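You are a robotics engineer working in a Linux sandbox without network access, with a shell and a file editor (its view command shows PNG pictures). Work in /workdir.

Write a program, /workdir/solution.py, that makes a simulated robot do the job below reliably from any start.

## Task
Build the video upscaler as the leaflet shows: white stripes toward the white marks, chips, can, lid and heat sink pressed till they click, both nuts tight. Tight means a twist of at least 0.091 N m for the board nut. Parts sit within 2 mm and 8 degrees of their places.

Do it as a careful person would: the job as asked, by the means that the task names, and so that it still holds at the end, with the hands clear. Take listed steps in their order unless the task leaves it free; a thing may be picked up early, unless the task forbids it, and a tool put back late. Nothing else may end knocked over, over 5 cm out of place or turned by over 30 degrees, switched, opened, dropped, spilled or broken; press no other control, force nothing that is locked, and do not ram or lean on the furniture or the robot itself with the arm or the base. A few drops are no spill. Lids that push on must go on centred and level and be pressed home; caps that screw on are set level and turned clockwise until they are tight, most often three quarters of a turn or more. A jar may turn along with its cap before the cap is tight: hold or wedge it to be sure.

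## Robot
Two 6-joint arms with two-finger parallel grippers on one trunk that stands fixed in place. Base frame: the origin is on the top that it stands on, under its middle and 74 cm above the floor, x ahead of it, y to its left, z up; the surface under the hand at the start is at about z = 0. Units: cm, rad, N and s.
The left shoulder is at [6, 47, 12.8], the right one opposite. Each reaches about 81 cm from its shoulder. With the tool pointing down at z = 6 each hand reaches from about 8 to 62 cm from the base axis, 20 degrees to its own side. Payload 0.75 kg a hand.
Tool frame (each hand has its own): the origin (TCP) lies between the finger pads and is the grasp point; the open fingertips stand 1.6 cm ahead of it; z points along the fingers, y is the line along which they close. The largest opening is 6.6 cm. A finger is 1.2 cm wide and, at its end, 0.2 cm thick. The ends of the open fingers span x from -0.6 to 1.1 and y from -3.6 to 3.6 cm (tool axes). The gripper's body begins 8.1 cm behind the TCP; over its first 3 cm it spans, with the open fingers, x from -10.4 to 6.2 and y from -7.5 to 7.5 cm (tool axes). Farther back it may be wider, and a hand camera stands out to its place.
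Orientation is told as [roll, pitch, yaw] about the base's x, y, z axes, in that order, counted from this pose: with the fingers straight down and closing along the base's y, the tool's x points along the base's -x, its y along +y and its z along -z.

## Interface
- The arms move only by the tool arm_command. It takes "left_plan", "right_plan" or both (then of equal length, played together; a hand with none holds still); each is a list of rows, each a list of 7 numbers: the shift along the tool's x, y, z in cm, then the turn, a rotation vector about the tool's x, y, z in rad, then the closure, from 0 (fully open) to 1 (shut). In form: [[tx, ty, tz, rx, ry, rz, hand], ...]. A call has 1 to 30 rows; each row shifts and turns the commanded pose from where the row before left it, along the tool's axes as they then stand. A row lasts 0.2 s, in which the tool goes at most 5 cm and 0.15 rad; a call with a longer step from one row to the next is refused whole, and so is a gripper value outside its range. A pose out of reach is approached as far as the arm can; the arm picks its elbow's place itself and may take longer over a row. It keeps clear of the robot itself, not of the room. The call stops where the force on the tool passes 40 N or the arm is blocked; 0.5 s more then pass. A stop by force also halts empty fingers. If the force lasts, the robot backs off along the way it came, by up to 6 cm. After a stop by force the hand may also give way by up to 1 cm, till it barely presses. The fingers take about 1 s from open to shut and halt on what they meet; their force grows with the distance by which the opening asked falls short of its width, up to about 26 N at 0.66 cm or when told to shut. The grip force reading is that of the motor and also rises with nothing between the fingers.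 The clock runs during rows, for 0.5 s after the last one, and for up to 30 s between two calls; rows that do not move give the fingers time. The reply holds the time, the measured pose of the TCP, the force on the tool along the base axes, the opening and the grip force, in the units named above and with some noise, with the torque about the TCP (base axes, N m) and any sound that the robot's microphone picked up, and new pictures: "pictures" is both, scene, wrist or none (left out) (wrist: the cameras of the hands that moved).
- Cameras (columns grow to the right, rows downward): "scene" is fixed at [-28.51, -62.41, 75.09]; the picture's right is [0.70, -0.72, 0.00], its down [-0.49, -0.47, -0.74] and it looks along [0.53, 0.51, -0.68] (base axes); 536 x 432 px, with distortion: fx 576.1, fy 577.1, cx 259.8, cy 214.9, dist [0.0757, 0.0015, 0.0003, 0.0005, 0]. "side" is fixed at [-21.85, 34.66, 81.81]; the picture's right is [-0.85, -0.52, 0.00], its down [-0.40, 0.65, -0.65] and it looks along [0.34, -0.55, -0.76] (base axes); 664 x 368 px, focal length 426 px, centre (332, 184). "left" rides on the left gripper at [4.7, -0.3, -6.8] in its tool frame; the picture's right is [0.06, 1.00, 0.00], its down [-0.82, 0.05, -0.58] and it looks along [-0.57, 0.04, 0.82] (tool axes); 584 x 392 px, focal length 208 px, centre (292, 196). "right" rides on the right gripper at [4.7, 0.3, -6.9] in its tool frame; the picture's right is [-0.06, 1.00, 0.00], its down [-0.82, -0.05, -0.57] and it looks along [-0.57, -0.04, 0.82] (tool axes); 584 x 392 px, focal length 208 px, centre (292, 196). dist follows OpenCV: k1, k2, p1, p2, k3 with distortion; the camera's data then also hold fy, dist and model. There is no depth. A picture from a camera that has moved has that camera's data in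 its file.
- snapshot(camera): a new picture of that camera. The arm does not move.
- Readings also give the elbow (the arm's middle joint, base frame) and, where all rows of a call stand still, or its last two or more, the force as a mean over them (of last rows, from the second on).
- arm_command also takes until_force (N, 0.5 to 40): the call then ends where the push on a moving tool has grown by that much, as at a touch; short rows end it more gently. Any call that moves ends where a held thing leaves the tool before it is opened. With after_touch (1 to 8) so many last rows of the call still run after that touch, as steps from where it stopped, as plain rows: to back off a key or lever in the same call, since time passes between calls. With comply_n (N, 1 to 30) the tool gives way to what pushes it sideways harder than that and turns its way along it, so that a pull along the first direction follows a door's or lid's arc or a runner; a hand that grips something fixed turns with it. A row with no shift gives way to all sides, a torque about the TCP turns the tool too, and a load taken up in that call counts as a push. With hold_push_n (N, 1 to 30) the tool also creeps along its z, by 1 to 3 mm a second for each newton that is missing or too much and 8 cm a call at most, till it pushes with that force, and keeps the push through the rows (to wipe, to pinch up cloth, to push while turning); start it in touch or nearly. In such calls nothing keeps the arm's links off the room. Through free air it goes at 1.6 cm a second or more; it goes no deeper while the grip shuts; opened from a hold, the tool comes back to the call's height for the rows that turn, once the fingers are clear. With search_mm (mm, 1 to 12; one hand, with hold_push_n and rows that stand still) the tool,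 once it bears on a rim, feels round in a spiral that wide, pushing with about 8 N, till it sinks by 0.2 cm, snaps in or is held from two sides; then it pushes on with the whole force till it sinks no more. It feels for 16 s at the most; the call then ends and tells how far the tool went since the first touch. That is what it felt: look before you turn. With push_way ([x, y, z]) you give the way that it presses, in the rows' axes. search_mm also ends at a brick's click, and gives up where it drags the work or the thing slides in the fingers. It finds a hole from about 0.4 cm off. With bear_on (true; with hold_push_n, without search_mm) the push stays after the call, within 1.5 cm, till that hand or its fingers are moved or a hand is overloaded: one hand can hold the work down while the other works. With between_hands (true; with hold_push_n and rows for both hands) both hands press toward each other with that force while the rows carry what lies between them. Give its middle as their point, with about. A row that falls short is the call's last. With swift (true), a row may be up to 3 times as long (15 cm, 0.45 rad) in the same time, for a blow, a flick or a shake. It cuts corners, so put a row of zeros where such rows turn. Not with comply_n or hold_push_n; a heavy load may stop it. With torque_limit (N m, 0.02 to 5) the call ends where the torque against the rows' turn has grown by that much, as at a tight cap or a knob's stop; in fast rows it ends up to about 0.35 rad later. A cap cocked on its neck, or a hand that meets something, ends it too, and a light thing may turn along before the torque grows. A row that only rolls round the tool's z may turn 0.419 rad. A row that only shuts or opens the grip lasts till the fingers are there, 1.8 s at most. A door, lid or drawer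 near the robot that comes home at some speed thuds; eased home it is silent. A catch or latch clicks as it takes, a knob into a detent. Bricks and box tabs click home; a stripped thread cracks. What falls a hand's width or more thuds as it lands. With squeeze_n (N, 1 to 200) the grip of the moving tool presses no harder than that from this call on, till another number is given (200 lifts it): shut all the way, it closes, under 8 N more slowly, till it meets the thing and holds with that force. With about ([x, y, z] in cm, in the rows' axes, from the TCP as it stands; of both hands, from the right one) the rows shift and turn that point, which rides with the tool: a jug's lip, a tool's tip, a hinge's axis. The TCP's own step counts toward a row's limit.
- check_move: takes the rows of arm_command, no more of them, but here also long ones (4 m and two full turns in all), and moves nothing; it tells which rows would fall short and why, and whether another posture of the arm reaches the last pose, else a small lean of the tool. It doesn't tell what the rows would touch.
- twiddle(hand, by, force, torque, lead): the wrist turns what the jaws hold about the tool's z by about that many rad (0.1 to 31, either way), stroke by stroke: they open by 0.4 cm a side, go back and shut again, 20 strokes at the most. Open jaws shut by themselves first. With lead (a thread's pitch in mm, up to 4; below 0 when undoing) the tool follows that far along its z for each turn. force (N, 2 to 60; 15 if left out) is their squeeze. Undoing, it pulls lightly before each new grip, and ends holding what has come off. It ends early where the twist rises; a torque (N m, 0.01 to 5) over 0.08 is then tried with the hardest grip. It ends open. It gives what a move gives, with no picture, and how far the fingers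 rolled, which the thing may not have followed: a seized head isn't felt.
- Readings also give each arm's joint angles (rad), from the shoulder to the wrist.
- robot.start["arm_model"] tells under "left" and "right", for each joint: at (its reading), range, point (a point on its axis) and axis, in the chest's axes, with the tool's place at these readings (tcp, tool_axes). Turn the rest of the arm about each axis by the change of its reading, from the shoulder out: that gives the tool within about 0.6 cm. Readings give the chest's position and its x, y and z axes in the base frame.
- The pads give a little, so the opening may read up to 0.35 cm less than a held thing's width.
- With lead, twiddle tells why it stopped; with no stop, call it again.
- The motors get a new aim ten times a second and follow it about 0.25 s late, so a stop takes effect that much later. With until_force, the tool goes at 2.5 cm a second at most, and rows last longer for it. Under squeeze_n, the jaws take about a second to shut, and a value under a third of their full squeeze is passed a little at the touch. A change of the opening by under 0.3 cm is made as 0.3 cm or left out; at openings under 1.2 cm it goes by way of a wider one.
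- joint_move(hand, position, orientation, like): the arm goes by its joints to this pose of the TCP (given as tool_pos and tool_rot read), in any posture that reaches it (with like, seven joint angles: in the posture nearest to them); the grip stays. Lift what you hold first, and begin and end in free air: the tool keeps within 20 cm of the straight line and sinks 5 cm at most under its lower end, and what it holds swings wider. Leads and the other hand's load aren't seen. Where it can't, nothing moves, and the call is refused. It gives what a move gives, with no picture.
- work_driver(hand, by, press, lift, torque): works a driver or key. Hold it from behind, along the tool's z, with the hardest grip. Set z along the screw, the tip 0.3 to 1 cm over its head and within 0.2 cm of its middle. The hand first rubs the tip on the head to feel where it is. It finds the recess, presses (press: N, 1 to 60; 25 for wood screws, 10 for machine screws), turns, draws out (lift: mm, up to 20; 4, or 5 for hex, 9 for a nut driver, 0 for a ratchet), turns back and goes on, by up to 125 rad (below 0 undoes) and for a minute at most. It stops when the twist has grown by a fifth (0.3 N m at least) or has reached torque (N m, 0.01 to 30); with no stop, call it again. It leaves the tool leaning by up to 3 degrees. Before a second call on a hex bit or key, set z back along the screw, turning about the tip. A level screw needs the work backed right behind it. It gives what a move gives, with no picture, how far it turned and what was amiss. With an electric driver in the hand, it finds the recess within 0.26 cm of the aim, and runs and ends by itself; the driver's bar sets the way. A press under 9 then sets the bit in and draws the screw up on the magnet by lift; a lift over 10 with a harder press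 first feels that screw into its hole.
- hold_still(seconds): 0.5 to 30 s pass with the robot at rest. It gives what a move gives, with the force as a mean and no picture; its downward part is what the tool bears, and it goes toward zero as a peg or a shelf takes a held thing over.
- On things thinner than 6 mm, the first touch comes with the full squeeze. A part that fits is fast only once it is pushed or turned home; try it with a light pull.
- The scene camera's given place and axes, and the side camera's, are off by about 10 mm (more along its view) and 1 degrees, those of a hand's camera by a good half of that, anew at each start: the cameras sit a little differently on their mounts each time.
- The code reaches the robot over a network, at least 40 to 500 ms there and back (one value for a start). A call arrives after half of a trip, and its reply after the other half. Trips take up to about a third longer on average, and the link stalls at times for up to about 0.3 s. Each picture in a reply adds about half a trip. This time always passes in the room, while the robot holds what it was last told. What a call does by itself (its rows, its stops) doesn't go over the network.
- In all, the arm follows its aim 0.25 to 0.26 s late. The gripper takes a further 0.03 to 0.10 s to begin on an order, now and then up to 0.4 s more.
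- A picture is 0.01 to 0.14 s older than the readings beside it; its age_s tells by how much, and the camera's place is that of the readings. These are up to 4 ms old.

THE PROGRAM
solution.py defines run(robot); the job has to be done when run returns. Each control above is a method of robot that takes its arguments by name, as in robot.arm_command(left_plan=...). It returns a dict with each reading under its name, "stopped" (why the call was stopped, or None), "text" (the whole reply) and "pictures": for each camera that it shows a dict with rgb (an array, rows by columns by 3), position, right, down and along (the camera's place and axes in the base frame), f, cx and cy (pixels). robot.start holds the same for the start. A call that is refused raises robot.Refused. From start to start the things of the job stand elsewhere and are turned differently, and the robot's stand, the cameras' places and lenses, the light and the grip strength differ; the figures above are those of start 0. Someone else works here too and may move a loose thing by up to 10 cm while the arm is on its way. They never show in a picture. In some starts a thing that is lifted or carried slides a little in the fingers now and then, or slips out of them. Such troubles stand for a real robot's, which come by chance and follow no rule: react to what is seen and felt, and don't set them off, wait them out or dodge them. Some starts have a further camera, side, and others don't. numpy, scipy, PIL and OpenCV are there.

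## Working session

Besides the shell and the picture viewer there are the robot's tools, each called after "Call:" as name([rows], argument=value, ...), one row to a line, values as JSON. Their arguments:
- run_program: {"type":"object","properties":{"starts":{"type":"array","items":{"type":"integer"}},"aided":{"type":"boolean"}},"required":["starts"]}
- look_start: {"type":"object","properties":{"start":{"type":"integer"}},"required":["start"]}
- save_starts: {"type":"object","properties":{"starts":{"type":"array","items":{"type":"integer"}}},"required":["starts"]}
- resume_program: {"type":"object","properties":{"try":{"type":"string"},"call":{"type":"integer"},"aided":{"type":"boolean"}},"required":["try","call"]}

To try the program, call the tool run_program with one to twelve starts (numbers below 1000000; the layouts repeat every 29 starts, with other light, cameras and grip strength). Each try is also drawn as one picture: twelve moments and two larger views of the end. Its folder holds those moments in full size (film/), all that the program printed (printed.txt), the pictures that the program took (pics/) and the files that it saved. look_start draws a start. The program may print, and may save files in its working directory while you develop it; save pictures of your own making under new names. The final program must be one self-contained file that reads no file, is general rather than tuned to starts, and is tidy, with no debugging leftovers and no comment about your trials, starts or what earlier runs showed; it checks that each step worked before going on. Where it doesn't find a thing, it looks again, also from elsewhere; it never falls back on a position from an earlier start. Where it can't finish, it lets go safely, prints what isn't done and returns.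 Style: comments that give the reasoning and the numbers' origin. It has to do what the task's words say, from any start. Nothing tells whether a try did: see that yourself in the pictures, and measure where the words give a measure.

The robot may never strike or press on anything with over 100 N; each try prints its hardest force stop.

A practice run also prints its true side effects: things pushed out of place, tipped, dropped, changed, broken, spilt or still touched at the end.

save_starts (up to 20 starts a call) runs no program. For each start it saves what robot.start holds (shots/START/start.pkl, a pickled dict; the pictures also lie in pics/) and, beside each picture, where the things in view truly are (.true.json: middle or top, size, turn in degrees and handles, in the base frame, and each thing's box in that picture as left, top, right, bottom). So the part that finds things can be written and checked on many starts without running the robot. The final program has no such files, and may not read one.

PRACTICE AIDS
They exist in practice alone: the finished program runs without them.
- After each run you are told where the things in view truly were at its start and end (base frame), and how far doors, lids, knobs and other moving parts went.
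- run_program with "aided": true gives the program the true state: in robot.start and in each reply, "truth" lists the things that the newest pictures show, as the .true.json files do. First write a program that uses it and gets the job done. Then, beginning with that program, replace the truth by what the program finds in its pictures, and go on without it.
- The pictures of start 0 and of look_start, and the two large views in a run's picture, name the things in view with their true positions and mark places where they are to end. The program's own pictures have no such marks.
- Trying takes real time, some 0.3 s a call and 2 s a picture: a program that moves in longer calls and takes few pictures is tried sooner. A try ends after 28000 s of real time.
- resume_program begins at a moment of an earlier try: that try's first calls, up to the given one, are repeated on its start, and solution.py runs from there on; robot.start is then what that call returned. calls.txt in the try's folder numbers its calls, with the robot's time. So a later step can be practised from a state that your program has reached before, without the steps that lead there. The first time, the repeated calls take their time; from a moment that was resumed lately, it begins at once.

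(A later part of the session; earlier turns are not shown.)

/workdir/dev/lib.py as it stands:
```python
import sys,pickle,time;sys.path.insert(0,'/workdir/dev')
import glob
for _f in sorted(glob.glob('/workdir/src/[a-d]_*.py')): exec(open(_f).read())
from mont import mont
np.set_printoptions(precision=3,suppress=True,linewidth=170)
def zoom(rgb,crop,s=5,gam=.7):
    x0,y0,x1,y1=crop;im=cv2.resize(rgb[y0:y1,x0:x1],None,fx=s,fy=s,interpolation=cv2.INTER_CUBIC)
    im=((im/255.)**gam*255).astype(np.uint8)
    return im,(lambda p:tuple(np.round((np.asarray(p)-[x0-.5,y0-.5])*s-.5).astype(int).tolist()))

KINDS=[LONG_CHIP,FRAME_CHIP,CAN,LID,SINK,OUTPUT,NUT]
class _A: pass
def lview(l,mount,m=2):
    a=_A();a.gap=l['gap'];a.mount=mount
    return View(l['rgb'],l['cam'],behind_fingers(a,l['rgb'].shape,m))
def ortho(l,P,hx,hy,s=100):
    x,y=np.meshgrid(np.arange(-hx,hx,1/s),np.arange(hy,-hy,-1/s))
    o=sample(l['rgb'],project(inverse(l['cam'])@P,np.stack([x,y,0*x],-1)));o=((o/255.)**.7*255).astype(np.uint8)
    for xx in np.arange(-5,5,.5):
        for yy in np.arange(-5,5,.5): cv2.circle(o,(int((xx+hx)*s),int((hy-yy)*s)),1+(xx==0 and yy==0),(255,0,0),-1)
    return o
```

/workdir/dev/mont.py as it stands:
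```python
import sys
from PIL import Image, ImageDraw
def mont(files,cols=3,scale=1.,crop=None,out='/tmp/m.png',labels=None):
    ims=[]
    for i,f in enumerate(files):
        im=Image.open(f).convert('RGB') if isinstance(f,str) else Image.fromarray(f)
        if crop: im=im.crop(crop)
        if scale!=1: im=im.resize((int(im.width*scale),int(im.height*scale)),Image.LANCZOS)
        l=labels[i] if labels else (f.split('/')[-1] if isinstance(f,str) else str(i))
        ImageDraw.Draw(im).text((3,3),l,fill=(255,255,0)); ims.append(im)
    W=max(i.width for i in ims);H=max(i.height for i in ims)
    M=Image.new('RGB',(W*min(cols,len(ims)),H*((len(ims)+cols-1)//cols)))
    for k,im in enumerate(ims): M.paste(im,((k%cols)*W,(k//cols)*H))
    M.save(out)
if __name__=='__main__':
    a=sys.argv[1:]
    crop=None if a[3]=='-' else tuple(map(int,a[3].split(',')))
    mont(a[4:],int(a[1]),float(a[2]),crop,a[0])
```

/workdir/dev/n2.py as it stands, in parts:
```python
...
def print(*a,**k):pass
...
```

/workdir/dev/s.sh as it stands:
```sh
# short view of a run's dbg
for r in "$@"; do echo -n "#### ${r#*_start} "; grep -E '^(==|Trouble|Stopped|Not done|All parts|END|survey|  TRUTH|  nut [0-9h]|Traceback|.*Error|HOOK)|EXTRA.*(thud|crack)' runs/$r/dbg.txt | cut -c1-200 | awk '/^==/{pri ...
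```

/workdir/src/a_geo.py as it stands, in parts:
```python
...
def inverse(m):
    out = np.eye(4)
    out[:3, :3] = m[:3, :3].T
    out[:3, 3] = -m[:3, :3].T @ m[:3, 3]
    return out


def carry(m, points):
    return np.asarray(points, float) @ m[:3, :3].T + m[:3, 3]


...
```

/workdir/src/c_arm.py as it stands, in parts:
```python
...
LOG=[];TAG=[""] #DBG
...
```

Call:
run_program(starts=[100,117,121,128,129,130,131,132,133,134,135,136], aided=true)

```text
start 100: the program ran to its end; ended at 1125 s after 930 calls; force stops 0; side effects: none; picture: runs/032_start100/film.png
truly, at the start (base frame, cm): upscaler board middle [15.5, -0.2, 1.7], turned -85.0 degrees; output board middle [9.9, -30.8, 1.1], turned -102.0 degrees; long scaler chip middle [20.9, -21.7, 1.2], turned -102.0 degrees; frame store chip middle [16.6, -19.7, 1.2], turned -102.0 degrees; frame store chip middle [12.1, -18.8, 1.2], turned -102.0 degrees; clock can middle [7.9, -17.7, 1.3], turned -102.0 degrees; shield lid middle [7.4, -23.8, 0.8], turned -102.0 degrees; heat sink middle [12.9, -24.9, 1.5], turned -102.0 degrees; board nut middle [19.7, -28.6, 1.0], turned -102.0 degrees; board nut middle [18.7, -33.6, 1.0], turned -102.0 degrees; chip tray middle [13.5, -25.2, 0.7], turned -102.0 degrees
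truly, at the end (base frame, cm): upscaler board middle [15.3, -0.2, 1.7], turned -85.0 degrees; output board middle [15.8, -6.9, 2.9], turned -85.0 degrees; long scaler chip middle [18.9, 5.1, 1.9], turned -85.0 degrees; frame store chip middle [14.8, 6.0, 1.9], turned -85.0 degrees; frame store chip middle [10.8, 5.7, 1.9], turned -86.0 degrees; clock can middle [11.1, -0.1, 2.0], turned -85.0 degrees; shield lid middle [15.1, 0.0, 1.8], turned -85.0 degrees; heat sink middle [19.6, -1.3, 2.9], turned -85.0 degrees; board nut middle [11.5, -7.3, 3.0], turned -87.0 degrees; board nut middle [20.2, -6.6, 3.0], turned -86.0 degrees; chip tray middle [13.5, -25.2, 0.7], turned -102.0 degrees; leaflet middle [40.8, -4.5, 13.3], turned -85.0 degrees

start 117: the program ran to its end; ended at 1509 s after 1222 calls; force stops 0; side effects: none; picture: runs/032_start117/film.png
truly, at the start (base frame, cm): upscaler board middle [17.3, 3.8, 1.7], turned -72.0 degrees; output board middle [10.4, -31.8, 1.1], turned -96.0 degrees; long scaler chip middle [20.5, -21.5, 1.2], turned -96.0 degrees; frame store chip middle [16.0, -20.1, 1.2], turned -96.0 degrees; frame store chip middle [11.4, -19.6, 1.2], turned -96.0 degrees; clock can middle [7.0, -19.0, 1.3], turned -96.0 degrees; shield lid middle [7.2, -25.1, 0.8], turned -96.0 degrees; heat sink middle [12.8, -25.6, 1.5], turned -96.0 degrees; board nut middle [20.0, -28.5, 1.0], turned -96.0 degrees; board nut middle [19.5, -33.7, 1.0], turned -96.0 degrees; leaflet middle [42.0, 0.0, 13.3], turned -94.0 degrees; chip tray middle [13.4, -25.9, 0.7], turned -96.0 degrees
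truly, at the end (base frame, cm): upscaler board middle [16.7, 3.8, 1.7], turned -75.0 degrees; output board middle [18.5, -2.7, 2.9], turned -76.0 degrees; long scaler chip middle [19.3, 9.7, 1.9], turned -75.0 degrees; frame store chip middle [11.3, 8.8, 1.9], turned -75.0 degrees; frame store chip middle [15.1, 9.8, 1.9], turned -75.0 degrees; clock can middle [12.6, 3.1, 2.0], turned -75.0 degrees; shield lid middle [16.5, 3.9, 1.8], turned -75.0 degrees; heat sink middle [21.2, 3.5, 2.9], turned -75.0 degrees; board nut middle [14.2, -3.9, 3.0], turned -93.0 degrees; board nut middle [22.7, -1.6, 3.0], turned -79.0 degrees; chip tray middle [13.5, -25.9, 0.7], turned -96.0 degrees; leaflet middle [42.0, 0.0, 13.3], turned -94.0 degrees

start 121: the program ran to its end; ended at 1670 s after 1160 calls; force stops 0; side effects: none; picture: runs/032_start121/film.png
truly, at the start (base frame, cm): upscaler board middle [17.1, 1.5, 1.7], turned -91.0 degrees; output board middle [9.5, -30.8, 1.1], turned -84.0 degrees; long scaler chip middle [17.3, -18.8, 1.2], turned -84.0 degrees; frame store chip middle [12.6, -18.3, 1.2], turned -84.0 degrees; frame store chip middle [8.1, -18.7, 1.2], turned -84.0 degrees; clock can middle [3.7, -19.0, 1.3], turned -84.0 degrees; shield lid middle [5.1, -24.9, 0.8], turned -84.0 degrees; heat sink middle [10.6, -24.3, 1.5], turned -84.0 degrees; board nut middle [18.2, -25.8, 1.0], turned -84.0 degrees; board nut middle [18.7, -30.9, 1.0], turned -84.0 degrees; chip tray middle [11.2, -24.4, 0.7], turned -84.0 degrees; leaflet middle [42.7, -4.5, 13.3], turned -97.0 degrees
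truly, at the end (base frame, cm): upscaler board middle [16.8, 1.3, 1.7], turned -92.0 degrees; output board middle [16.5, -5.4, 2.9], turned -93.0 degrees; long scaler chip middle [21.0, 6.1, 1.9], turned -92.0 degrees; frame store chip middle [17.0, 7.5, 1.9], turned -92.0 degrees; frame store chip middle [13.0, 7.6, 1.9], turned -92.0 degrees; clock can middle [12.6, 1.8, 2.0], turned -92.0 degrees; shield lid middle [16.6, 1.5, 1.8], turned -92.0 degrees; heat sink middle [20.9, -0.3, 2.9], turned -91.0 degrees; board nut middle [20.9, -5.7, 3.0], turned -98.0 degrees; board nut middle [12.1, -5.3, 3.0], turned -111.0 degrees; chip tray middle [11.3, -24.4, 0.7], turned -84.0 degrees; leaflet middle [42.7, -4.5, 13.3], turned -97.0 degrees

start 128: the program ran to its end; ended at 1383 s after 1109 calls; force stops 0; side effects: none; picture: runs/032_start128/film.png
truly, at the start (base frame, cm): upscaler board middle [16.7, 5.4, 1.7], turned -77.0 degrees; output board middle [9.7, -31.3, 1.1], turned -94.0 degrees; long scaler chip middle [19.6, -20.7, 1.2], turned -94.0 degrees; frame store chip middle [15.0, -19.4, 1.2], turned -94.0 degrees; frame store chip middle [10.5, -19.1, 1.2], turned -94.0 degrees; clock can middle [6.1, -18.5, 1.3], turned -94.0 degrees; shield lid middle [6.4, -24.6, 0.8], turned -94.0 degrees; heat sink middle [12.0, -25.0, 1.5], turned -94.0 degrees; board nut middle [19.2, -27.7, 1.0], turned -94.0 degrees; board nut middle [18.8, -32.9, 1.0], turned -94.0 degrees; leaflet middle [40.5, 1.8, 13.3], turned -88.0 degrees; chip tray middle [12.6, -25.2, 0.7], turned -94.0 degrees
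truly, at the end (base frame, cm): upscaler board middle [16.8, 5.6, 1.7], turned -78.0 degrees; output board middle [18.2, -0.9, 2.9], turned -78.0 degrees; long scaler chip middle [19.7, 11.3, 1.9], turned -78.0 degrees; frame store chip middle [15.5, 11.7, 1.9], turned -79.0 degrees; frame store chip middle [11.6, 10.8, 1.9], turned -77.0 degrees; clock can middle [12.6, 5.1, 2.0], turned -78.0 degrees; shield lid middle [16.6, 5.8, 1.8], turned -78.0 degrees; heat sink middle [21.2, 5.1, 2.9], turned -76.0 degrees; board nut middle [13.9, -2.0, 3.0], turned -98.0 degrees; board nut middle [22.5, -0.1, 3.0], turned -97.0 degrees; chip tray middle [12.6, -25.1, 0.7], turned -94.0 degrees; leaflet middle [40.5, 1.8, 13.3], turned -88.0 degrees

start 129: the program ran to its end; ended at 812 s after 647 calls; force stops 1, the hardest at 40 N; side effects: none; picture: runs/032_start129/film.png
truly, at the start (base frame, cm): upscaler board middle [15.5, -0.2, 1.7], turned -85.0 degrees; output board middle [9.9, -30.8, 1.1], turned -102.0 degrees; long scaler chip middle [20.9, -21.7, 1.2], turned -102.0 degrees; frame store chip middle [16.6, -19.8, 1.2], turned -102.0 degrees; frame store chip middle [12.1, -18.8, 1.2], turned -102.0 degrees; clock can middle [7.9, -17.7, 1.3], turned -102.0 degrees; shield lid middle [7.4, -23.8, 0.8], turned -102.0 degrees; heat sink middle [12.9, -24.9, 1.5], turned -102.0 degrees; board nut middle [19.7, -28.6, 1.0], turned -102.0 degrees; board nut middle [18.7, -33.7, 1.0], turned -102.0 degrees; chip tray middle [13.5, -25.2, 0.7], turned -102.0 degrees; leaflet middle [40.8, -4.6, 13.3], turned -85.0 degrees
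truly, at the end (base frame, cm): upscaler board middle [15.5, -0.2, 1.7], turned -85.0 degrees; output board middle [10.4, -29.4, 1.1], turned -110.0 degrees; long scaler chip middle [19.0, 5.1, 1.9], turned -85.0 degrees; frame store chip middle [15.0, 6.0, 1.9], turned -85.0 degrees; frame store chip middle [14.1, 10.1, 1.1], turned -85.0 degrees; clock can middle [10.4, -16.2, 1.3], turned -111.0 degrees; shield lid middle [9.1, -22.1, 0.8], turned -111.0 degrees; heat sink middle [14.3, -24.2, 1.5], turned -110.0 degrees; board nut middle [20.5, -28.8, 1.0], turned -110.0 degrees; board nut middle [18.6, -33.7, 1.0], turned -110.0 degrees; chip tray middle [14.7, -24.7, 0.7], turned -110.0 degrees; leaflet middle [40.8, -4.6, 13.3], turned -85.0 degrees

start 130: the program ran to its end; ended at 649 s after 532 calls; force stops 0; side effects: none; picture: runs/032_start130/film.png
truly, at the start (base frame, cm): upscaler board middle [18.9, 3.2, 1.7], turned -101.0 degrees; output board middle [10.1, -31.7, 1.1], turned -98.0 degrees; long scaler chip middle [20.6, -21.9, 1.2], turned -98.0 degrees; frame store chip middle [16.1, -20.2, 1.2], turned -98.0 degrees; frame store chip middle [11.6, -19.6, 1.2], turned -98.0 degrees; clock can middle [7.3, -18.8, 1.3], turned -98.0 degrees; shield lid middle [7.2, -24.8, 0.8], turned -98.0 degrees; heat sink middle [12.8, -25.6, 1.5], turned -98.0 degrees; board nut middle [19.8, -28.8, 1.0], turned -98.0 degrees; board nut middle [19.0, -34.0, 1.0], turned -98.0 degrees; leaflet middle [39.5, -2.5, 13.3], turned -89.0 degrees; chip tray middle [13.3, -25.9, 0.7], turned -98.0 degrees
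truly, at the end (base frame, cm): upscaler board middle [19.4, 0.6, 1.7], turned -100.0 degrees; output board middle [10.0, -31.7, 1.1], turned -98.0 degrees; long scaler chip middle [24.2, 4.9, 1.9], turned -100.0 degrees; frame store chip middle [15.0, -4.3, 1.7], turned -57.0 degrees; frame store chip middle [20.5, 6.7, 1.9], turned -100.0 degrees; clock can middle [7.2, -18.8, 1.3], turned -98.0 degrees; shield lid middle [7.2, -24.8, 0.8], turned -98.0 degrees; heat sink middle [12.7, -25.6, 1.5], turned -98.0 degrees; board nut middle [19.7, -28.8, 1.0], turned -98.0 degrees; board nut middle [19.0, -34.0, 1.0], turned -98.0 degrees; chip tray middle [13.3, -25.9, 0.7], turned -98.0 degrees; leaflet middle [39.5, -2.5, 13.3], turned -89.0 degrees

start 131: the program ran to its end; ended at 1465 s after 997 calls; force stops 0; side effects: none; picture: runs/032_start131/film.png
truly, at the start (base frame, cm): upscaler board middle [13.9, 4.3, 1.7], turned -94.0 degrees; output board middle [7.2, -27.6, 1.1], turned -94.0 degrees; long scaler chip middle [17.0, -17.1, 1.2], turned -94.0 degrees; frame store chip middle [12.5, -15.7, 1.2], turned -94.0 degrees; frame store chip middle [7.9, -15.4, 1.2], turned -94.0 degrees; clock can middle [3.5, -14.9, 1.3], turned -94.0 degrees; shield lid middle [3.9, -20.9, 0.8], turned -94.0 degrees; heat sink middle [9.5, -21.3, 1.5], turned -94.0 degrees; board nut middle [16.7, -24.1, 1.0], turned -94.0 degrees; board nut middle [16.3, -29.2, 1.0], turned -94.0 degrees; chip tray middle [10.0, -21.6, 0.7], turned -94.0 degrees; leaflet middle [35.8, 4.5, 13.3], turned -93.0 degrees
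truly, at the end (base frame, cm): upscaler board middle [14.3, 4.5, 1.7], turned -92.0 degrees; output board middle [14.0, -2.3, 2.9], turned -93.0 degrees; long scaler chip middle [18.4, 9.3, 1.9], turned -92.0 degrees; frame store chip middle [14.5, 10.7, 1.9], turned -92.0 degrees; frame store chip middle [10.5, 10.8, 1.9], turned -92.0 degrees; clock can middle [10.1, 5.0, 2.0], turned -92.0 degrees; shield lid middle [14.1, 4.7, 1.8], turned -92.0 degrees; heat sink middle [18.4, 2.9, 2.9], turned -92.0 degrees; board nut middle [9.6, -2.2, 3.0], turned -101.0 degrees; board nut middle [18.4, -2.5, 3.0], turned -99.0 degrees; chip tray middle [10.0, -21.6, 0.7], turned -94.0 degrees; leaflet middle [35.8, 4.5, 13.3], turned -93.0 degrees

start 132: the program ran to its end; ended at 1363 s after 951 calls; force stops 0; side effects: none; picture: runs/032_start132/film.png
truly, at the start (base frame, cm): upscaler board middle [16.3, 0.2, 1.7], turned -79.0 degrees; output board middle [8.5, -31.8, 1.1], turned -89.0 degrees; long scaler chip middle [17.4, -20.5, 1.2], turned -89.0 degrees; frame store chip middle [12.7, -19.5, 1.2], turned -89.0 degrees; frame store chip middle [8.1, -19.6, 1.2], turned -89.0 degrees; clock can middle [3.7, -19.4, 1.3], turned -89.0 degrees; shield lid middle [4.6, -25.4, 0.8], turned -89.0 degrees; heat sink middle [10.2, -25.4, 1.5], turned -89.0 degrees; board nut middle [17.6, -27.5, 1.0], turned -89.0 degrees; board nut middle [17.7, -32.7, 1.0], turned -89.0 degrees; leaflet middle [41.4, -1.2, 13.3], turned -95.0 degrees; chip tray middle [10.8, -25.5, 0.7], turned -89.0 degrees
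truly, at the end (base frame, cm): upscaler board middle [16.1, 0.3, 1.7], turned -79.0 degrees; output board middle [17.4, -6.4, 2.9], turned -79.0 degrees; long scaler chip middle [19.1, 6.0, 1.9], turned -79.0 degrees; frame store chip middle [15.0, 6.4, 1.9], turned -79.0 degrees; frame store chip middle [11.0, 5.7, 1.9], turned -79.0 degrees; clock can middle [11.9, -0.1, 2.0], turned -79.0 degrees; shield lid middle [15.9, 0.5, 1.8], turned -79.0 degrees; heat sink middle [20.5, -0.2, 2.9], turned -79.0 degrees; board nut middle [21.7, -5.5, 3.0], turned -96.0 degrees; board nut middle [13.1, -7.2, 3.0], turned -95.0 degrees; chip tray middle [10.8, -25.5, 0.7], turned -89.0 degrees; leaflet middle [41.4, -1.2, 13.3], turned -95.0 degrees

start 133: the program ran to its end; ended at 1248 s after 984 calls; force stops 0; side effects: none; picture: runs/032_start133/film.png
truly, at the start (base frame, cm): upscaler board middle [18.1, 4.2, 1.7], turned -83.0 degrees; output board middle [11.1, -31.1, 1.1], turned -103.0 degrees; long scaler chip middle [22.4, -22.2, 1.2], turned -103.0 degrees; frame store chip middle [18.1, -20.2, 1.2], turned -103.0 degrees; frame store chip middle [13.6, -19.2, 1.2], turned -103.0 degrees; clock can middle [9.4, -18.0, 1.3], turned -103.0 degrees; shield lid middle [8.8, -24.0, 0.8], turned -103.0 degrees; heat sink middle [14.3, -25.3, 1.5], turned -103.0 degrees; board nut middle [21.0, -29.1, 1.0], turned -103.0 degrees; board nut middle [19.9, -34.2, 1.0], turned -103.0 degrees; chip tray middle [14.8, -25.6, 0.7], turned -103.0 degrees; leaflet middle [40.8, -2.6, 13.3], turned -93.0 degrees
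truly, at the end (base frame, cm): upscaler board middle [18.3, 4.2, 1.7], turned -83.0 degrees; output board middle [19.1, -2.4, 2.9], turned -83.0 degrees; long scaler chip middle [21.6, 9.7, 1.9], turned -83.0 degrees; frame store chip middle [13.5, 9.9, 1.9], turned -83.0 degrees; frame store chip middle [17.5, 10.4, 1.9], turned -83.0 degrees; clock can middle [14.1, 4.1, 2.0], turned -83.0 degrees; shield lid middle [18.1, 4.4, 1.8], turned -83.0 degrees; heat sink middle [22.6, 3.4, 2.9], turned -82.0 degrees; board nut middle [14.8, -3.0, 3.0], turned -98.0 degrees; board nut middle [23.5, -2.0, 3.0], turned -102.0 degrees; chip tray middle [14.8, -25.6, 0.7], turned -103.0 degrees; leaflet middle [40.8, -2.6, 13.3], turned -93.0 degrees

start 134: the program ran to its end; ended at 917 s after 657 calls; force stops 0; side effects: none; picture: runs/032_start134/film.png
truly, at the start (base frame, cm): upscaler board middle [16.1, 4.7, 1.7], turned -102.0 degrees; output board middle [11.0, -30.3, 1.1], turned -89.0 degrees; long scaler chip middle [19.7, -18.9, 1.2], turned -89.0 degrees; frame store chip middle [15.1, -18.0, 1.2], turned -89.0 degrees; frame store chip middle [10.5, -18.1, 1.2], turned -89.0 degrees; clock can middle [6.1, -18.0, 1.3], turned -89.0 degrees; shield lid middle [7.1, -24.0, 0.8], turned -89.0 degrees; heat sink middle [12.7, -23.9, 1.5], turned -89.0 degrees; board nut middle [20.1, -25.9, 1.0], turned -89.0 degrees; board nut middle [20.3, -31.1, 1.0], turned -89.0 degrees; leaflet middle [42.6, -4.0, 13.3], turned -90.0 degrees; chip tray middle [13.3, -24.0, 0.7], turned -89.0 degrees
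truly, at the end (base frame, cm): upscaler board middle [17.1, 0.4, 1.7], turned -98.0 degrees; output board middle [7.0, -29.5, 1.1], turned -87.0 degrees; long scaler chip middle [21.8, 4.8, 1.9], turned -98.0 degrees; frame store chip middle [18.0, 6.5, 1.9], turned -98.0 degrees; frame store chip middle [14.0, 7.0, 1.9], turned -98.0 degrees; clock can middle [13.0, 1.3, 2.0], turned -98.0 degrees; shield lid middle [1.1, -20.8, 0.8], turned -88.0 degrees; heat sink middle [8.5, -23.1, 1.5], turned -87.0 degrees; board nut middle [16.0, -24.9, 1.0], turned -87.0 degrees; board nut middle [16.2, -30.1, 1.0], turned -87.0 degrees; chip tray middle [9.1, -23.2, 0.7], turned -87.0 degrees; leaflet middle [42.6, -4.0, 13.3], turned -90.0 degrees

start 135: the program ran to its end; ended at 1507 s after 993 calls; force stops 0; side effects: none; picture: runs/032_start135/film.png
truly, at the start (base frame, cm): upscaler board middle [18.9, 4.7, 1.7], turned -99.0 degrees; output board middle [11.5, -31.5, 1.1], turned -94.0 degrees; long scaler chip middle [21.3, -20.9, 1.2], turned -94.0 degrees; frame store chip middle [16.8, -19.6, 1.2], turned -94.0 degrees; frame store chip middle [12.2, -19.3, 1.2], turned -94.0 degrees; clock can middle [7.8, -18.8, 1.3], turned -94.0 degrees; shield lid middle [8.2, -24.8, 0.8], turned -94.0 degrees; heat sink middle [13.8, -25.2, 1.5], turned -94.0 degrees; board nut middle [21.0, -27.9, 1.0], turned -94.0 degrees; board nut middle [20.6, -33.1, 1.0], turned -94.0 degrees; chip tray middle [14.4, -25.4, 0.7], turned -94.0 degrees; leaflet middle [40.2, -4.2, 13.3], turned -85.0 degrees
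truly, at the end (base frame, cm): upscaler board middle [18.7, 4.9, 1.7], turned -99.0 degrees; output board middle [17.7, -1.7, 2.9], turned -99.0 degrees; long scaler chip middle [23.4, 9.2, 1.9], turned -99.0 degrees; frame store chip middle [15.7, 11.7, 1.9], turned -99.0 degrees; frame store chip middle [19.7, 11.0, 1.9], turned -99.0 degrees; clock can middle [14.6, 6.0, 2.0], turned -99.0 degrees; shield lid middle [18.6, 5.1, 1.8], turned -99.0 degrees; heat sink middle [22.7, 2.9, 2.9], turned -99.0 degrees; board nut middle [22.0, -2.5, 3.0], turned -110.0 degrees; board nut middle [13.3, -1.1, 3.0], turned -107.0 degrees; chip tray middle [14.4, -25.4, 0.7], turned -94.0 degrees; leaflet middle [40.2, -4.2, 13.3], turned -85.0 degrees

start 136: the program ran to its end; ended at 1276 s after 914 calls; force stops 0; side effects: none; picture: runs/032_start136/film.png
truly, at the start (base frame, cm): upscaler board middle [17.1, -1.5, 1.7], turned -87.0 degrees; output board middle [8.9, -31.4, 1.1], turned -90.0 degrees; long scaler chip middle [17.9, -20.1, 1.2], turned -90.0 degrees; frame store chip middle [13.3, -19.2, 1.2], turned -90.0 degrees; frame store chip middle [8.7, -19.2, 1.2], turned -90.0 degrees; clock can middle [4.3, -19.0, 1.3], turned -90.0 degrees; shield lid middle [5.1, -25.0, 0.8], turned -90.0 degrees; heat sink middle [10.7, -25.0, 1.5], turned -90.0 degrees; board nut middle [18.1, -27.1, 1.0], turned -90.0 degrees; board nut middle [18.1, -32.3, 1.0], turned -90.0 degrees; chip tray middle [11.3, -25.2, 0.7], turned -90.0 degrees
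truly, at the end (base frame, cm): upscaler board middle [17.0, -1.2, 1.7], turned -86.0 degrees; output board middle [17.5, -7.9, 2.9], turned -86.0 degrees; long scaler chip middle [20.7, 4.0, 1.9], turned -86.0 degrees; frame store chip middle [16.6, 5.0, 1.9], turned -86.0 degrees; frame store chip middle [12.6, 4.7, 1.9], turned -86.0 degrees; clock can middle [12.8, -1.1, 2.0], turned -86.0 degrees; shield lid middle [16.8, -1.0, 1.8], turned -86.0 degrees; heat sink middle [21.3, -2.3, 2.9], turned -86.0 degrees; board nut middle [13.1, -8.3, 3.0], turned -109.0 degrees; board nut middle [21.9, -7.7, 3.0], turned -112.0 degrees; chip tray middle [11.3, -25.2, 0.7], turned -90.0 degrees; leaflet middle [41.1, 2.1, 13.3], turned -94.0 degrees
```

```bash
cd /workdir; sh dev/s.sh $(ls runs | grep -E '^032') 2>&1 | cut -c1-240
```

```text
#### 100 (7 0.22 0.63) lo fr fr cl sh he ou bo [n16 z4.35 h-0.03 t0.131] bo [n16 z4.45 h-0.02 t0.138] OK END 1124.5
#### 117 (7 0.12 0.65) lo fr fr cl sh he ou bo Trouble: the board nut is not in the fingers
  TRUTH 1011.3 [('upscal', [16.1, 0.4, 1.7], -76.0, 0), ('board ', [20.0, -28.5, 1.0], -96.0, 0), ('board ', [21.9, -5.2, 3.0], -76.0, 0)]
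[n0 z4.395 h0.0 t0.142] bo Trouble: the board nut has slid in the fingers
  TRUTH 1176.9 [('upscal', [16.1, 0.4, 1.7], -76.0, 0), ('board ', [13.3, -7.3, 4.3], -76.0, 2), ('board ', [22.0, -5.1, 3.0], -81.0, 0)]
[n16 z4.227 h-0.02 t0.136] OK END 1509.1
#### 121 (7 0.2 0.71) lo fr Trouble: the frame store chip has slid in the fingers
  TRUTH 188.8 [('upscal', [17.1, 1.5, 1.7], -91.0, 0), ('frame ', [17.3, 7.4, 3.1], -91.0, 1), ('frame ', [8.1, -18.7, 1.2], -84.0, 0)]
fr cl Trouble: the clock can is not in its seat
  TRUTH 494.4 [('upscal', [17.1, 1.4, 1.7], -91.0, 0), ('clock ', [12.7, 1.9, 2.3], -91.0, 0)]
sh he ou bo [n16 z4.28 h-0.03 t0.119] bo Trouble: the board nut is not in the fingers
  TRUTH 1371.4 [('upscal', [17.0, 1.5, 1.7], -93.0, 0), ('board ', [21.0, -5.5, 3.0], -99.0, 0), ('board ', [12.2, -5.1, 3.4], 93.0, 0)]
[n15 z4.403 h0.04 t0.127] OK END 1669.7
#### 128 (7 0.12 0.69) lo fr fr cl sh Trouble: the shield lid has slid in the fingers
  TRUTH 470.4 [('upscal', [16.2, 1.0, 1.7], -78.0, 0), ('shield', [16.0, 0.9, 3.7], -78.0, 2)]
he ou bo Trouble: the board nut has slid in the fingers
  TRUTH 807.9 [('upscal', [16.2, 1.0, 1.7], -78.0, 0), ('board ', [15.3, -23.3, 1.0], -94.0, 0), ('board ', [22.0, -5.1, 4.4], -78.0, 1)]
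[n16 z4.354 h0.03 t0.133] bo [n16 z4.265 h0.02 t0.146] OK END 1382.8
#### 129 (7 0.2 0.73) lo fr fr Trouble: the frame store chip has slid in the fingers
  TRUTH 267.0 [('upscal', [15.5, -0.2, 1.7], -85.0, 0), ('frame ', [14.9, 6.0, 1.9], -85.0, 0), ('frame ', [10.8, 5.4, 2.9], -85.0, 2)]
Trouble: stopped in row 7 (right hand): the held thing left the tool; the commanded pose is now the measured one
  TRUTH 271.3 []
Trouble: the fingers do not get hold of the stray frame store chip
  TRUTH 344.8 [('upscal', [15.5, -0.2, 1.7], -85.0, 0), ('frame ', [14.9, 6.0, 1.9], -85.0, 0), ('frame ', [13.2, -0.7, 1.7], -85.0, 180)]
Trouble: the fingers do not get hold of the stray frame store chip
  TRUTH 401.4 [('upscal', [15.5, -0.2, 1.7], -85.0, 0), ('frame ', [14.9, 6.0, 1.9], -85.0, 0), ('frame ', [14.1, 8.5, 2.1], -88.0, 153)]
Trouble: the fingers do not get hold of the stray frame store chip
  TRUTH 474.8 [('upscal', [15.5, -0.2, 1.7], -85.0, 0), ('frame ', [15.0, 6.0, 1.9], -85.0, 0), ('frame ', [14.1, 10.1, 1.1], -85.0, 149)]
Trouble: the fingers do not get hold of the stray frame store chip
  TRUTH 543.9 [('upscal', [15.5, -0.2, 1.7], -85.0, 0), ('frame ', [15.0, 6.0, 1.9], -85.0, 0), ('frame ', [14.1, 10.1, 1.1], -85.0, 149)]
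Trouble: the fingers do not get hold of the stray frame store chip
  TRUTH 640.1 [('upscal', [15.5, -0.2, 1.7], -85.0, 0), ('frame ', [15.0, 6.0, 1.9], -85.0, 0), ('frame ', [14.1, 10.1, 1.1], -85.0, 149)]
Trouble: the fingers do not get hold of the stray frame store chip
  TRUTH 794.4 [('upscal', [15.5, -0.2, 1.7], -85.0, 0), ('frame ', [15.0, 6.0, 1.9], -85.0, 0), ('frame ', [14.1, 10.1, 1.1], -85.0, 149)]
Stopped: 8 tries have failed
Not done: frame store chip, clock can, shield lid, heat sink, output board, board nut, board nut
END 811.8
#### 130 (7 0.15 0.73) lo fr fr Trouble: the frame store chip has slid in the fingers
  TRUTH 267.8 [('upscal', [18.3, -0.1, 1.7], -100.0, 0), ('frame ', [15.4, 6.6, 3.2], -101.0, 1), ('frame ', [19.5, 6.0, 1.9], -100.0, 0)]
Trouble: stopped in row 9 (right hand): the held thing left the tool; the commanded pose is now the measured one
  TRUTH 272.2 [('upscal', [18.3, -0.1, 1.7], -100.0, 0), ('frame ', [13.9, -5.2, 1.7], -59.0, 0), ('frame ', [19.5, 6.0, 1.9], -100.0, 0)]
Trouble: the fingers do not get hold of the stray frame store chip
  TRUTH 334.9 [('upscal', [19.4, 0.7, 1.7], -99.0, 0), ('frame ', [15.0, -4.4, 1.7], -56.0, 0), ('frame ', [20.4, 6.8, 1.9], -99.0, 0)]
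Trouble: the fingers do not get hold of the stray frame store chip
  TRUTH 396.0 [('upscal', [19.4, 0.6, 1.7], -100.0, 0), ('frame ', [15.0, -4.3, 1.7], -57.0, 0), ('frame ', [20.5, 6.7, 1.9], -100.0, 0)]
Trouble: the fingers do not get hold of the stray frame store chip
  TRUTH 455.3 [('upscal', [19.4, 0.6, 1.7], -100.0, 0), ('frame ', [15.0, -4.3, 1.7], -57.0, 0), ('frame ', [20.5, 6.7, 1.9], -100.0, 0)]
Trouble: the hand is held off its way
  TRUTH 515.0 [('upscal', [19.4, 0.6, 1.7], -100.0, 0), ('frame ', [15.0, -4.3, 1.7], -57.0, 0), ('frame ', [20.5, 6.7, 1.9], -100.0, 0)]
Trouble: the fingers do not get hold of the stray frame store chip
  TRUTH 576.2 [('upscal', [19.4, 0.6, 1.7], -100.0, 0), ('frame ', [15.0, -4.3, 1.7], -57.0, 0), ('frame ', [20.5, 6.7, 1.9], -100.0, 0)]
Trouble: the fingers do not get hold of the stray frame store chip
  TRUTH 637.7 [('upscal', [19.4, 0.6, 1.7], -100.0, 0), ('frame ', [15.0, -4.3, 1.7], -57.0, 0), ('frame ', [20.5, 6.7, 1.9], -100.0, 0)]
Stopped: 8 tries have failed
Not done: frame store chip, clock can, shield lid, heat sink, output board, board nut, board nut
END 649.2
#### 131 (7 0.18 0.68) lo fr fr cl sh he ou bo [n16 z4.405 h-0.0 t0.135] bo [n16 z4.217 h-0.03 t0.131] OK END 1464.9
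#### 132 (7 0.16 0.71) lo fr fr cl sh he ou bo Trouble: the board nut has slid in the fingers
  TRUTH 752.9 [('upscal', [16.4, 0.1, 1.7], -79.0, 0), ('board ', [17.6, -27.5, 1.0], -89.0, 0), ('board ', [21.8, -5.9, 4.5], -79.0, 2)]
[n16 z4.419 h-0.04 t0.143] bo [n16 z4.337 h-0.0 t0.128] OK END 1362.4
#### 133 (7 0.18 0.72) lo fr fr cl sh he ou bo [n16 z4.361 h-0.01 t0.162] bo [n16 z4.374 h-0.02 t0.142] OK END 1248.0
#### 134 (7 0.16 0.68) lo fr fr cl sh Trouble: the shield lid has slid in the fingers
  TRUTH 502.6 [('upscal', [17.1, 0.4, 1.7], -98.0, 0), ('shield', [17.1, 0.2, 3.3], -98.0, 5)]
Trouble: the shield lid has slid in the fingers
  TRUTH 581.8 [('upscal', [17.1, 0.4, 1.7], -98.0, 0), ('shield', [17.0, 0.4, 3.6], -98.0, 3)]
Trouble: the fingers do not get round the shield lid
  TRUTH 650.7 [('upscal', [17.1, 0.4, 1.7], -98.0, 0), ('shield', [5.5, -21.3, 0.8], -89.0, 0)]
Trouble: the fingers do not get round the shield lid
  TRUTH 701.5 [('upscal', [17.1, 0.4, 1.7], -98.0, 0), ('shield', [4.7, -21.2, 0.8], -89.0, 0)]
Trouble: the fingers do not get round the shield lid
  TRUTH 751.5 [('upscal', [17.1, 0.4, 1.7], -98.0, 0), ('shield', [4.0, -21.1, 0.8], -89.0, 0)]
Trouble: the fingers do not get round the shield lid
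  TRUTH 800.7 [('upscal', [17.1, 0.4, 1.7], -98.0, 0), ('shield', [3.3, -21.1, 0.8], -89.0, 0)]
Trouble: the fingers do not get round the shield lid
  TRUTH 851.1 [('upscal', [17.1, 0.4, 1.7], -98.0, 0), ('shield', [2.5, -21.0, 0.8], -88.0, 0)]
Trouble: the fingers do not get round the shield lid
  TRUTH 901.7 [('upscal', [17.1, 0.4, 1.7], -98.0, 0), ('shield', [1.8, -20.8, 0.8], -88.0, 0)]
Stopped: 8 tries have failed
Not done: shield lid, heat sink, output board, board nut, board nut
END 917.3
#### 135 (7 0.15 0.68) lo fr fr cl sh he ou bo [n16 z4.265 h-0.04 t0.136] bo [n16 z4.421 h0.0 t0.131] OK END 1507.1
#### 136 (7 0.12 0.66) lo fr fr cl sh he ou bo [n16 z4.388 h-0.05 t0.151] bo [n16 z4.313 h0.01 t0.145] OK END 1276.0
```

```bash
cd /workdir && cat > dev/sl2.py <<'E'
# real slides: what the picture said, and the true drop of the part against the tool
exec(open('dev/lib.py').read())
import sys,re
for f in sorted(sum((glob.glob('runs/%s*/dbg.txt'%p) for p in sys.argv[1:]),[])):
    T=open(f).read().split('\n');LOG=None
    for i,l in enumerate(T):
        if 'has slid in the fingers' in l:
            if LOG is None: LOG=pickle.load(open(f[:-7]+'log.pkl','rb'))[0]
            t=float(T[i+1].split()[1]);pk=[x for x in T[:i] if x.startswith(' pick')][-1]
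            L=[x for x in LOG if t-25<x['t']<=t+.01 and x['gap']<[k for k in KINDS if k.name==x['tag']][0].width+.1 and x['gap']>.9]
            out=[]
            for x in L:
                u=min((u for u in x['truth'] if u['name']==x['tag']),key=lambda u:np.linalg.norm(np.array(u['centre'])-x['tool'][:3,3]),default=None)
                if u: out.append('t%.0f z%.2f tilt%d g%.2f'%(x['t'],carry(inverse(x['tool']),u['centre'])[2],u['tilt'],x['gap']))
            print(f[5:17],l[13:19],T[i-1][9:40],'heldz',pk.split('held [')[1].split()[2],'|',' ; '.join(out[:1]+out[-1:]))
E
python3 dev/sl2.py 025 027 032; grep -B8 -A3 'left the tool' runs/032_start129/dbg.txt | cut -c1-200 | head -14
```

```text
025_start100 frame   [ 0.156 -0.004  0.001] 0.69 1. heldz 0.07 | t212 z1.52 tilt0 g1.50 ; t218 z1.79 tilt1 g1.43
025_start102 board   [0.126 0.031 0.   ] 0.86 1.37 heldz 0.137 | t591 z1.28 tilt0 g1.37 ; t598 z1.60 tilt3 g1.37
025_start116 heat s  [ 0.078 -0.006  0.001] 0.8 1.2 heldz 0.124 | t404 z1.56 tilt0 g1.23 ; t411 z1.59 tilt2 g1.23
025_start117 board   [ 0.157 -0.035  0.   ] 0.9 1.3 heldz 0.01 | t1189 z1.39 tilt0 g1.38 ; t1196 z1.79 tilt4 g1.38
027_start100 board   [-0.194 -0.005  0.   ] 0.9 1.3 heldz 0.027 | t909 z1.39 tilt0 g1.46 ; t919 z1.52 tilt1 g1.39
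027_start117 long s  [ 0.112 -0.003  0.   ] 0.56 1. heldz 0.15 | t104 z1.52 tilt0 g1.51 ; t111 z1.59 tilt2 g1.51
027_start117 frame   [ 0.092 -0.002  0.001] 0.73 1. heldz 0.121 | t260 z1.56 tilt0 g1.51 ; t267 z1.60 tilt1 g1.43
027_start120 clock   [ 0.099 -0.001 -0.   ] 0.86 1. heldz 0.268 | t263 z1.33 tilt0 g1.15 ; t270 z1.49 tilt1 g1.15
027_start121 frame   [ 0.197 -0.006  0.   ] 0.86 1. heldz 0.145 | t213 z1.55 tilt0 g1.50 ; t221 z1.75 tilt2 g1.44
027_start121 frame   [0.152 0.004 0.   ] 0.88 1.44 heldz 0.079 | t287 z1.58 tilt0 g1.50 ; t295 z1.74 tilt2 g1.44
027_start121 board   [ 0.052 -0.004  0.   ] 0.92 1. heldz -0.028 | t1026 z1.47 tilt1 g1.38 ; t1038 z1.63 tilt3 g1.38
027_start121 board   [0.084 0.    0.   ] 0.93 1.38 heldz 0.081 | t1104 z1.31 tilt0 g1.38 ; t1115 z1.49 tilt2 g1.38
032_start117 board   [ 0.09  -0.031  0.   ] 0.89 1. heldz 0.08 | t1167 z1.32 tilt0 g1.40 ; t1177 z1.63 tilt2 g1.38
032_start121 frame   [ 0.096 -0.002  0.   ] 0.86 1. heldz 0.02 | t181 z1.65 tilt0 g1.44 ; t189 z1.73 tilt1 g1.44
032_start128 shield  [ 0.068 -0.005  0.   ] 0.76 2. heldz 0.175 | t463 z1.36 tilt0 g2.94 ; t470 z1.46 tilt2 g2.94
032_start128 board   [ 0.06  -0.002  0.   ] 0.89 1. heldz 0.065 | t798 z1.36 tilt0 g1.38 ; t808 z1.48 tilt1 g1.38
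032_start129 frame   [0.155 0.009 0.   ] 0.82 1.42 heldz -0.002 | t260 z1.63 tilt0 g1.44 ; t267 z1.90 tilt2 g1.42
032_start130 frame   [0.162 0.001 0.001] 0.85 1.43 heldz 0.036 | t261 z1.56 tilt0 g1.50 ; t268 z1.85 tilt1 g1.43
032_start132 board   [ 0.086 -0.008  0.   ] 0.86 1. heldz 0.069 | t742 z1.31 tilt0 g1.38 ; t753 z1.50 tilt2 g1.38
032_start134 shield  [ 0.096 -0.01  -0.   ] 0.76 2. heldz 0.133 | t495 z1.38 tilt0 g2.94 ; t503 z1.66 tilt5 g2.94
032_start134 shield  [ 0.102 -0.011  0.   ] 0.78 2. heldz 0.184 | t574 z1.30 tilt0 g2.94 ; t582 z1.55 tilt3 g2.94
 recog 0.89 194 0.91 [ 13.315 -18.947   1.55 ] -101.8
 recog 0.90 194 0.91 [ 13.318 -18.932   1.524] -101.8
  down 11  (3 -6 143|2) (-1 -13 132|2) (-2 -5 110|2) (-2 -3 98|0) (-3 -1 92|2) (-3 0 77|3) (1 3 66|2) (3 4 52|2) (0 1 28|1) (3 0 16|2) (1 5 9|2) (1 8 5|2) [3. 1. 1.]
 pick z 1.52 closing [-0.035  0.001 -0.   ] held [ 0.074 -0.009 -0.002 -0.     0.     0.   ] 0.92 1.44
  board 27 [-0.     0.002  0.029 -0.004  0.002 -0.001]
  in hand [0.155 0.009 0.   ] 0.82 1.42
Trouble: the frame store chip has slid in the fingers
  TRUTH 267.0 [('upscal', [15.5, -0.2, 1.7], -85.0, 0), ('frame ', [14.9, 6.0, 1.9], -85.0, 0), ('frame ', [10.8, 5.4, 2.9], -85.0, 2)]
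   EXTRA 270.5 None stopped in row 7 (right hand): the held thing left the tool; the commanded pose is now the measured one
Trouble: stopped in row 7 (right hand): the held thing left the tool; the commanded pose is now the measured one
  TRUTH 271.3 []
  SHORT [13.203 -5.225  9.977] [-0.103 -0.239 -0.812 -0.02   0.005  0.003]
  reset [ 0.039  0.091  0.045  0.004 -0.002 -0.002] None
```

```bash
cd /workdir && grep -A24 'left the tool' runs/032_start130/dbg.txt | cut -c1-170 | head -50 | grep -v '  down'; grep -B6 -m1 'get round' runs/032_start134/dbg.txt | cut -c1-260;  grep -B12 -m1 'not in the fingers' runs/032_start121/dbg.txt | cut -c1-260; grep -B14 -m1 'not in the fingers' runs/032_start117/dbg.txt | cut -c1-260
```

```text
   EXTRA 271.5 None stopped in row 9 (right hand): the held thing left the tool; the commanded pose is now the measured one
Trouble: stopped in row 9 (right hand): the held thing left the tool; the commanded pose is now the measured one
  TRUTH 272.2 [('upscal', [18.3, -0.1, 1.7], -100.0, 0), ('frame ', [13.9, -5.2, 1.7], -59.0, 0), ('frame ', [19.5, 6.0, 1.9], -100.0, 0)]
  SHORT [15.48  -9.036  9.957] [-0.078 -0.423 -0.719 -0.02   0.005  0.001]
  reset [ 0.03   0.029  0.04   0.003 -0.002  0.001] None
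 changes 85 [13.8 -4.7  2. ] -64 | 8 [ 16.2 -20.    0.7] 83
 cand frame store chip 0.82 [ 12.9 -24.8] -98 | 0.79 [ 12.9 -24.6] -98 | 0.74 [ 16.7 -11.1] -98 | 0.74 [ 18.4 -11.4] -98 | 0.73 [ 15.  -10.8] -98
  fetch 3.35 False 0.0
  fetch 3.13 False 0.0
  fetch 2.91 False 0.41
  fetch 2.69 False 0.37
  fetch 2.47 False 0.41
  fetch 2.25 False 1.02
  fetch 2.03 False 1.02
Trouble: the fingers do not get hold of the stray frame store chip
  TRUTH 334.9 [('upscal', [19.4, 0.7, 1.7], -99.0, 0), ('frame ', [15.0, -4.4, 1.7], -56.0, 0), ('frame ', [20.4, 6.8, 1.9], -99.0, 0)]
  reset [ 0.033  0.109  0.013  0.006 -0.002  0.002] None
 changes 1740 [18.9  0.8  1.8] 77 | 4 [19.7 -2.4  2. ] 46
 cand frame store chip 0.84 [ 12.8 -24.9] -98 | 0.78 [ 12.8 -24.6] -98 | 0.71 [13.5 -9.8] -98 | 0.71 [ 16.2 -10.2] -98 | 0.70 [ 18.1 -10.5] -98
 recog 0.88 -71 0.91 [  5.454 -21.244   1.2  ] -89.1
 recog 0.03 -8 0.15 [  5.796 -23.093   3.933] -104.4
 recog 0.41 -56 0.28 [  6.62  -21.217   1.2  ] -88.7
 recog 0.85 -62 0.83 [  5.436 -21.227   1.2  ] -89.0
 recog 0.75 -50 0.63 [  5.384 -20.917   0.499] -89.0
  down 3  (-3 12 143|2) (-7 7 130|2) (-7 7 128|8) (-8 9 128|17) [-5. -0. -2.]
Trouble: the fingers do not get round the shield lid
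  feel -0.03
  nut height -0.03 0.119
== board nut 1283.2
 cand board nut 0.88 [ 19.3 -31.5] -90 | 0.84 [ 19.3 -31.4] -90
 recog 0.92 -46 0.93 [ 19.348 -31.448   1.6  ] -90.0
 recog 0.91 -34 0.98 [ 19.386 -31.422   1.6  ] -90.0
 recog 0.91 -34 0.97 [ 19.385 -31.441   1.641] -90.0
  down 10  (-15 10 143|2) (5 6 131|1) (8 1 119|3) (6 2 110|2) (-8 1 94|2) (-8 -2 79|2) (3 -3 67|2) (2 -2 53|4) (5 2 36|2) (1 -2 28|2) (2 -5 2|3) [3. 1. 1.]
 pick z 1.64 closing [ 0.051 -0.063  0.005] held [-0.057 -0.016  0.078  0.002  0.007  0.   ] 0.91 1.41
  board 32 [ 0.003  0.009 -0.009 -0.002  0.     0.001]
  in hand [-0.001  0.002  0.   ] 0.92 1.38
  down 14  (-15 -9 193|1) (-15 -6 170|1) (10 -5 168|2) (10 0 148|2) (7 3 143|1) (8 6 130|2) (6 3 123|1) (3 6 109|3) (-7 3 91|1) (-7 0 77|2) (-10 -1 66|8) (-9 -1 66|10) (-10 -1 65|12) (-10 -1 65|13) (-10 -1 65|15) [ -6.  -2. -15.]
Trouble: the board nut is not in the fingers
  creep 19 1.19 0.089 0.03 1.4
  creep 19 1.07 0.108 0.03 1.43
  creep 19 0.96 0.095 0.03 1.46
  creep 19 0.83 0.084 0.03 1.46
   EXTRA 953.7 None stopped in row 2 (right hand): the torque grew by the amount asked; the commanded pose is now the measured one
  creep 19 2.26 -0.073 0.03 1.46
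  creep 19 2.14 -0.034 0.03 1.4
   EXTRA 971.0 None stopped in row 2 (right hand): the torque grew by the amount asked; the commanded pose is now the measured one
  creep 19 2.25 -0.019 0.03 1.43
  creep 19 2.14 0.007 0.03 1.35
   EXTRA 988.0 None stopped in row 2 (right hand): the torque grew by the amount asked; the commanded pose is now the measured one
  creep 19 2.26 0.088 0.03 1.0
  creep 19 2.12 -0.069 0.03 0.7
  creep 19 2.01 -0.017 0.03 0.51
Trouble: the board nut is not in the fingers
```

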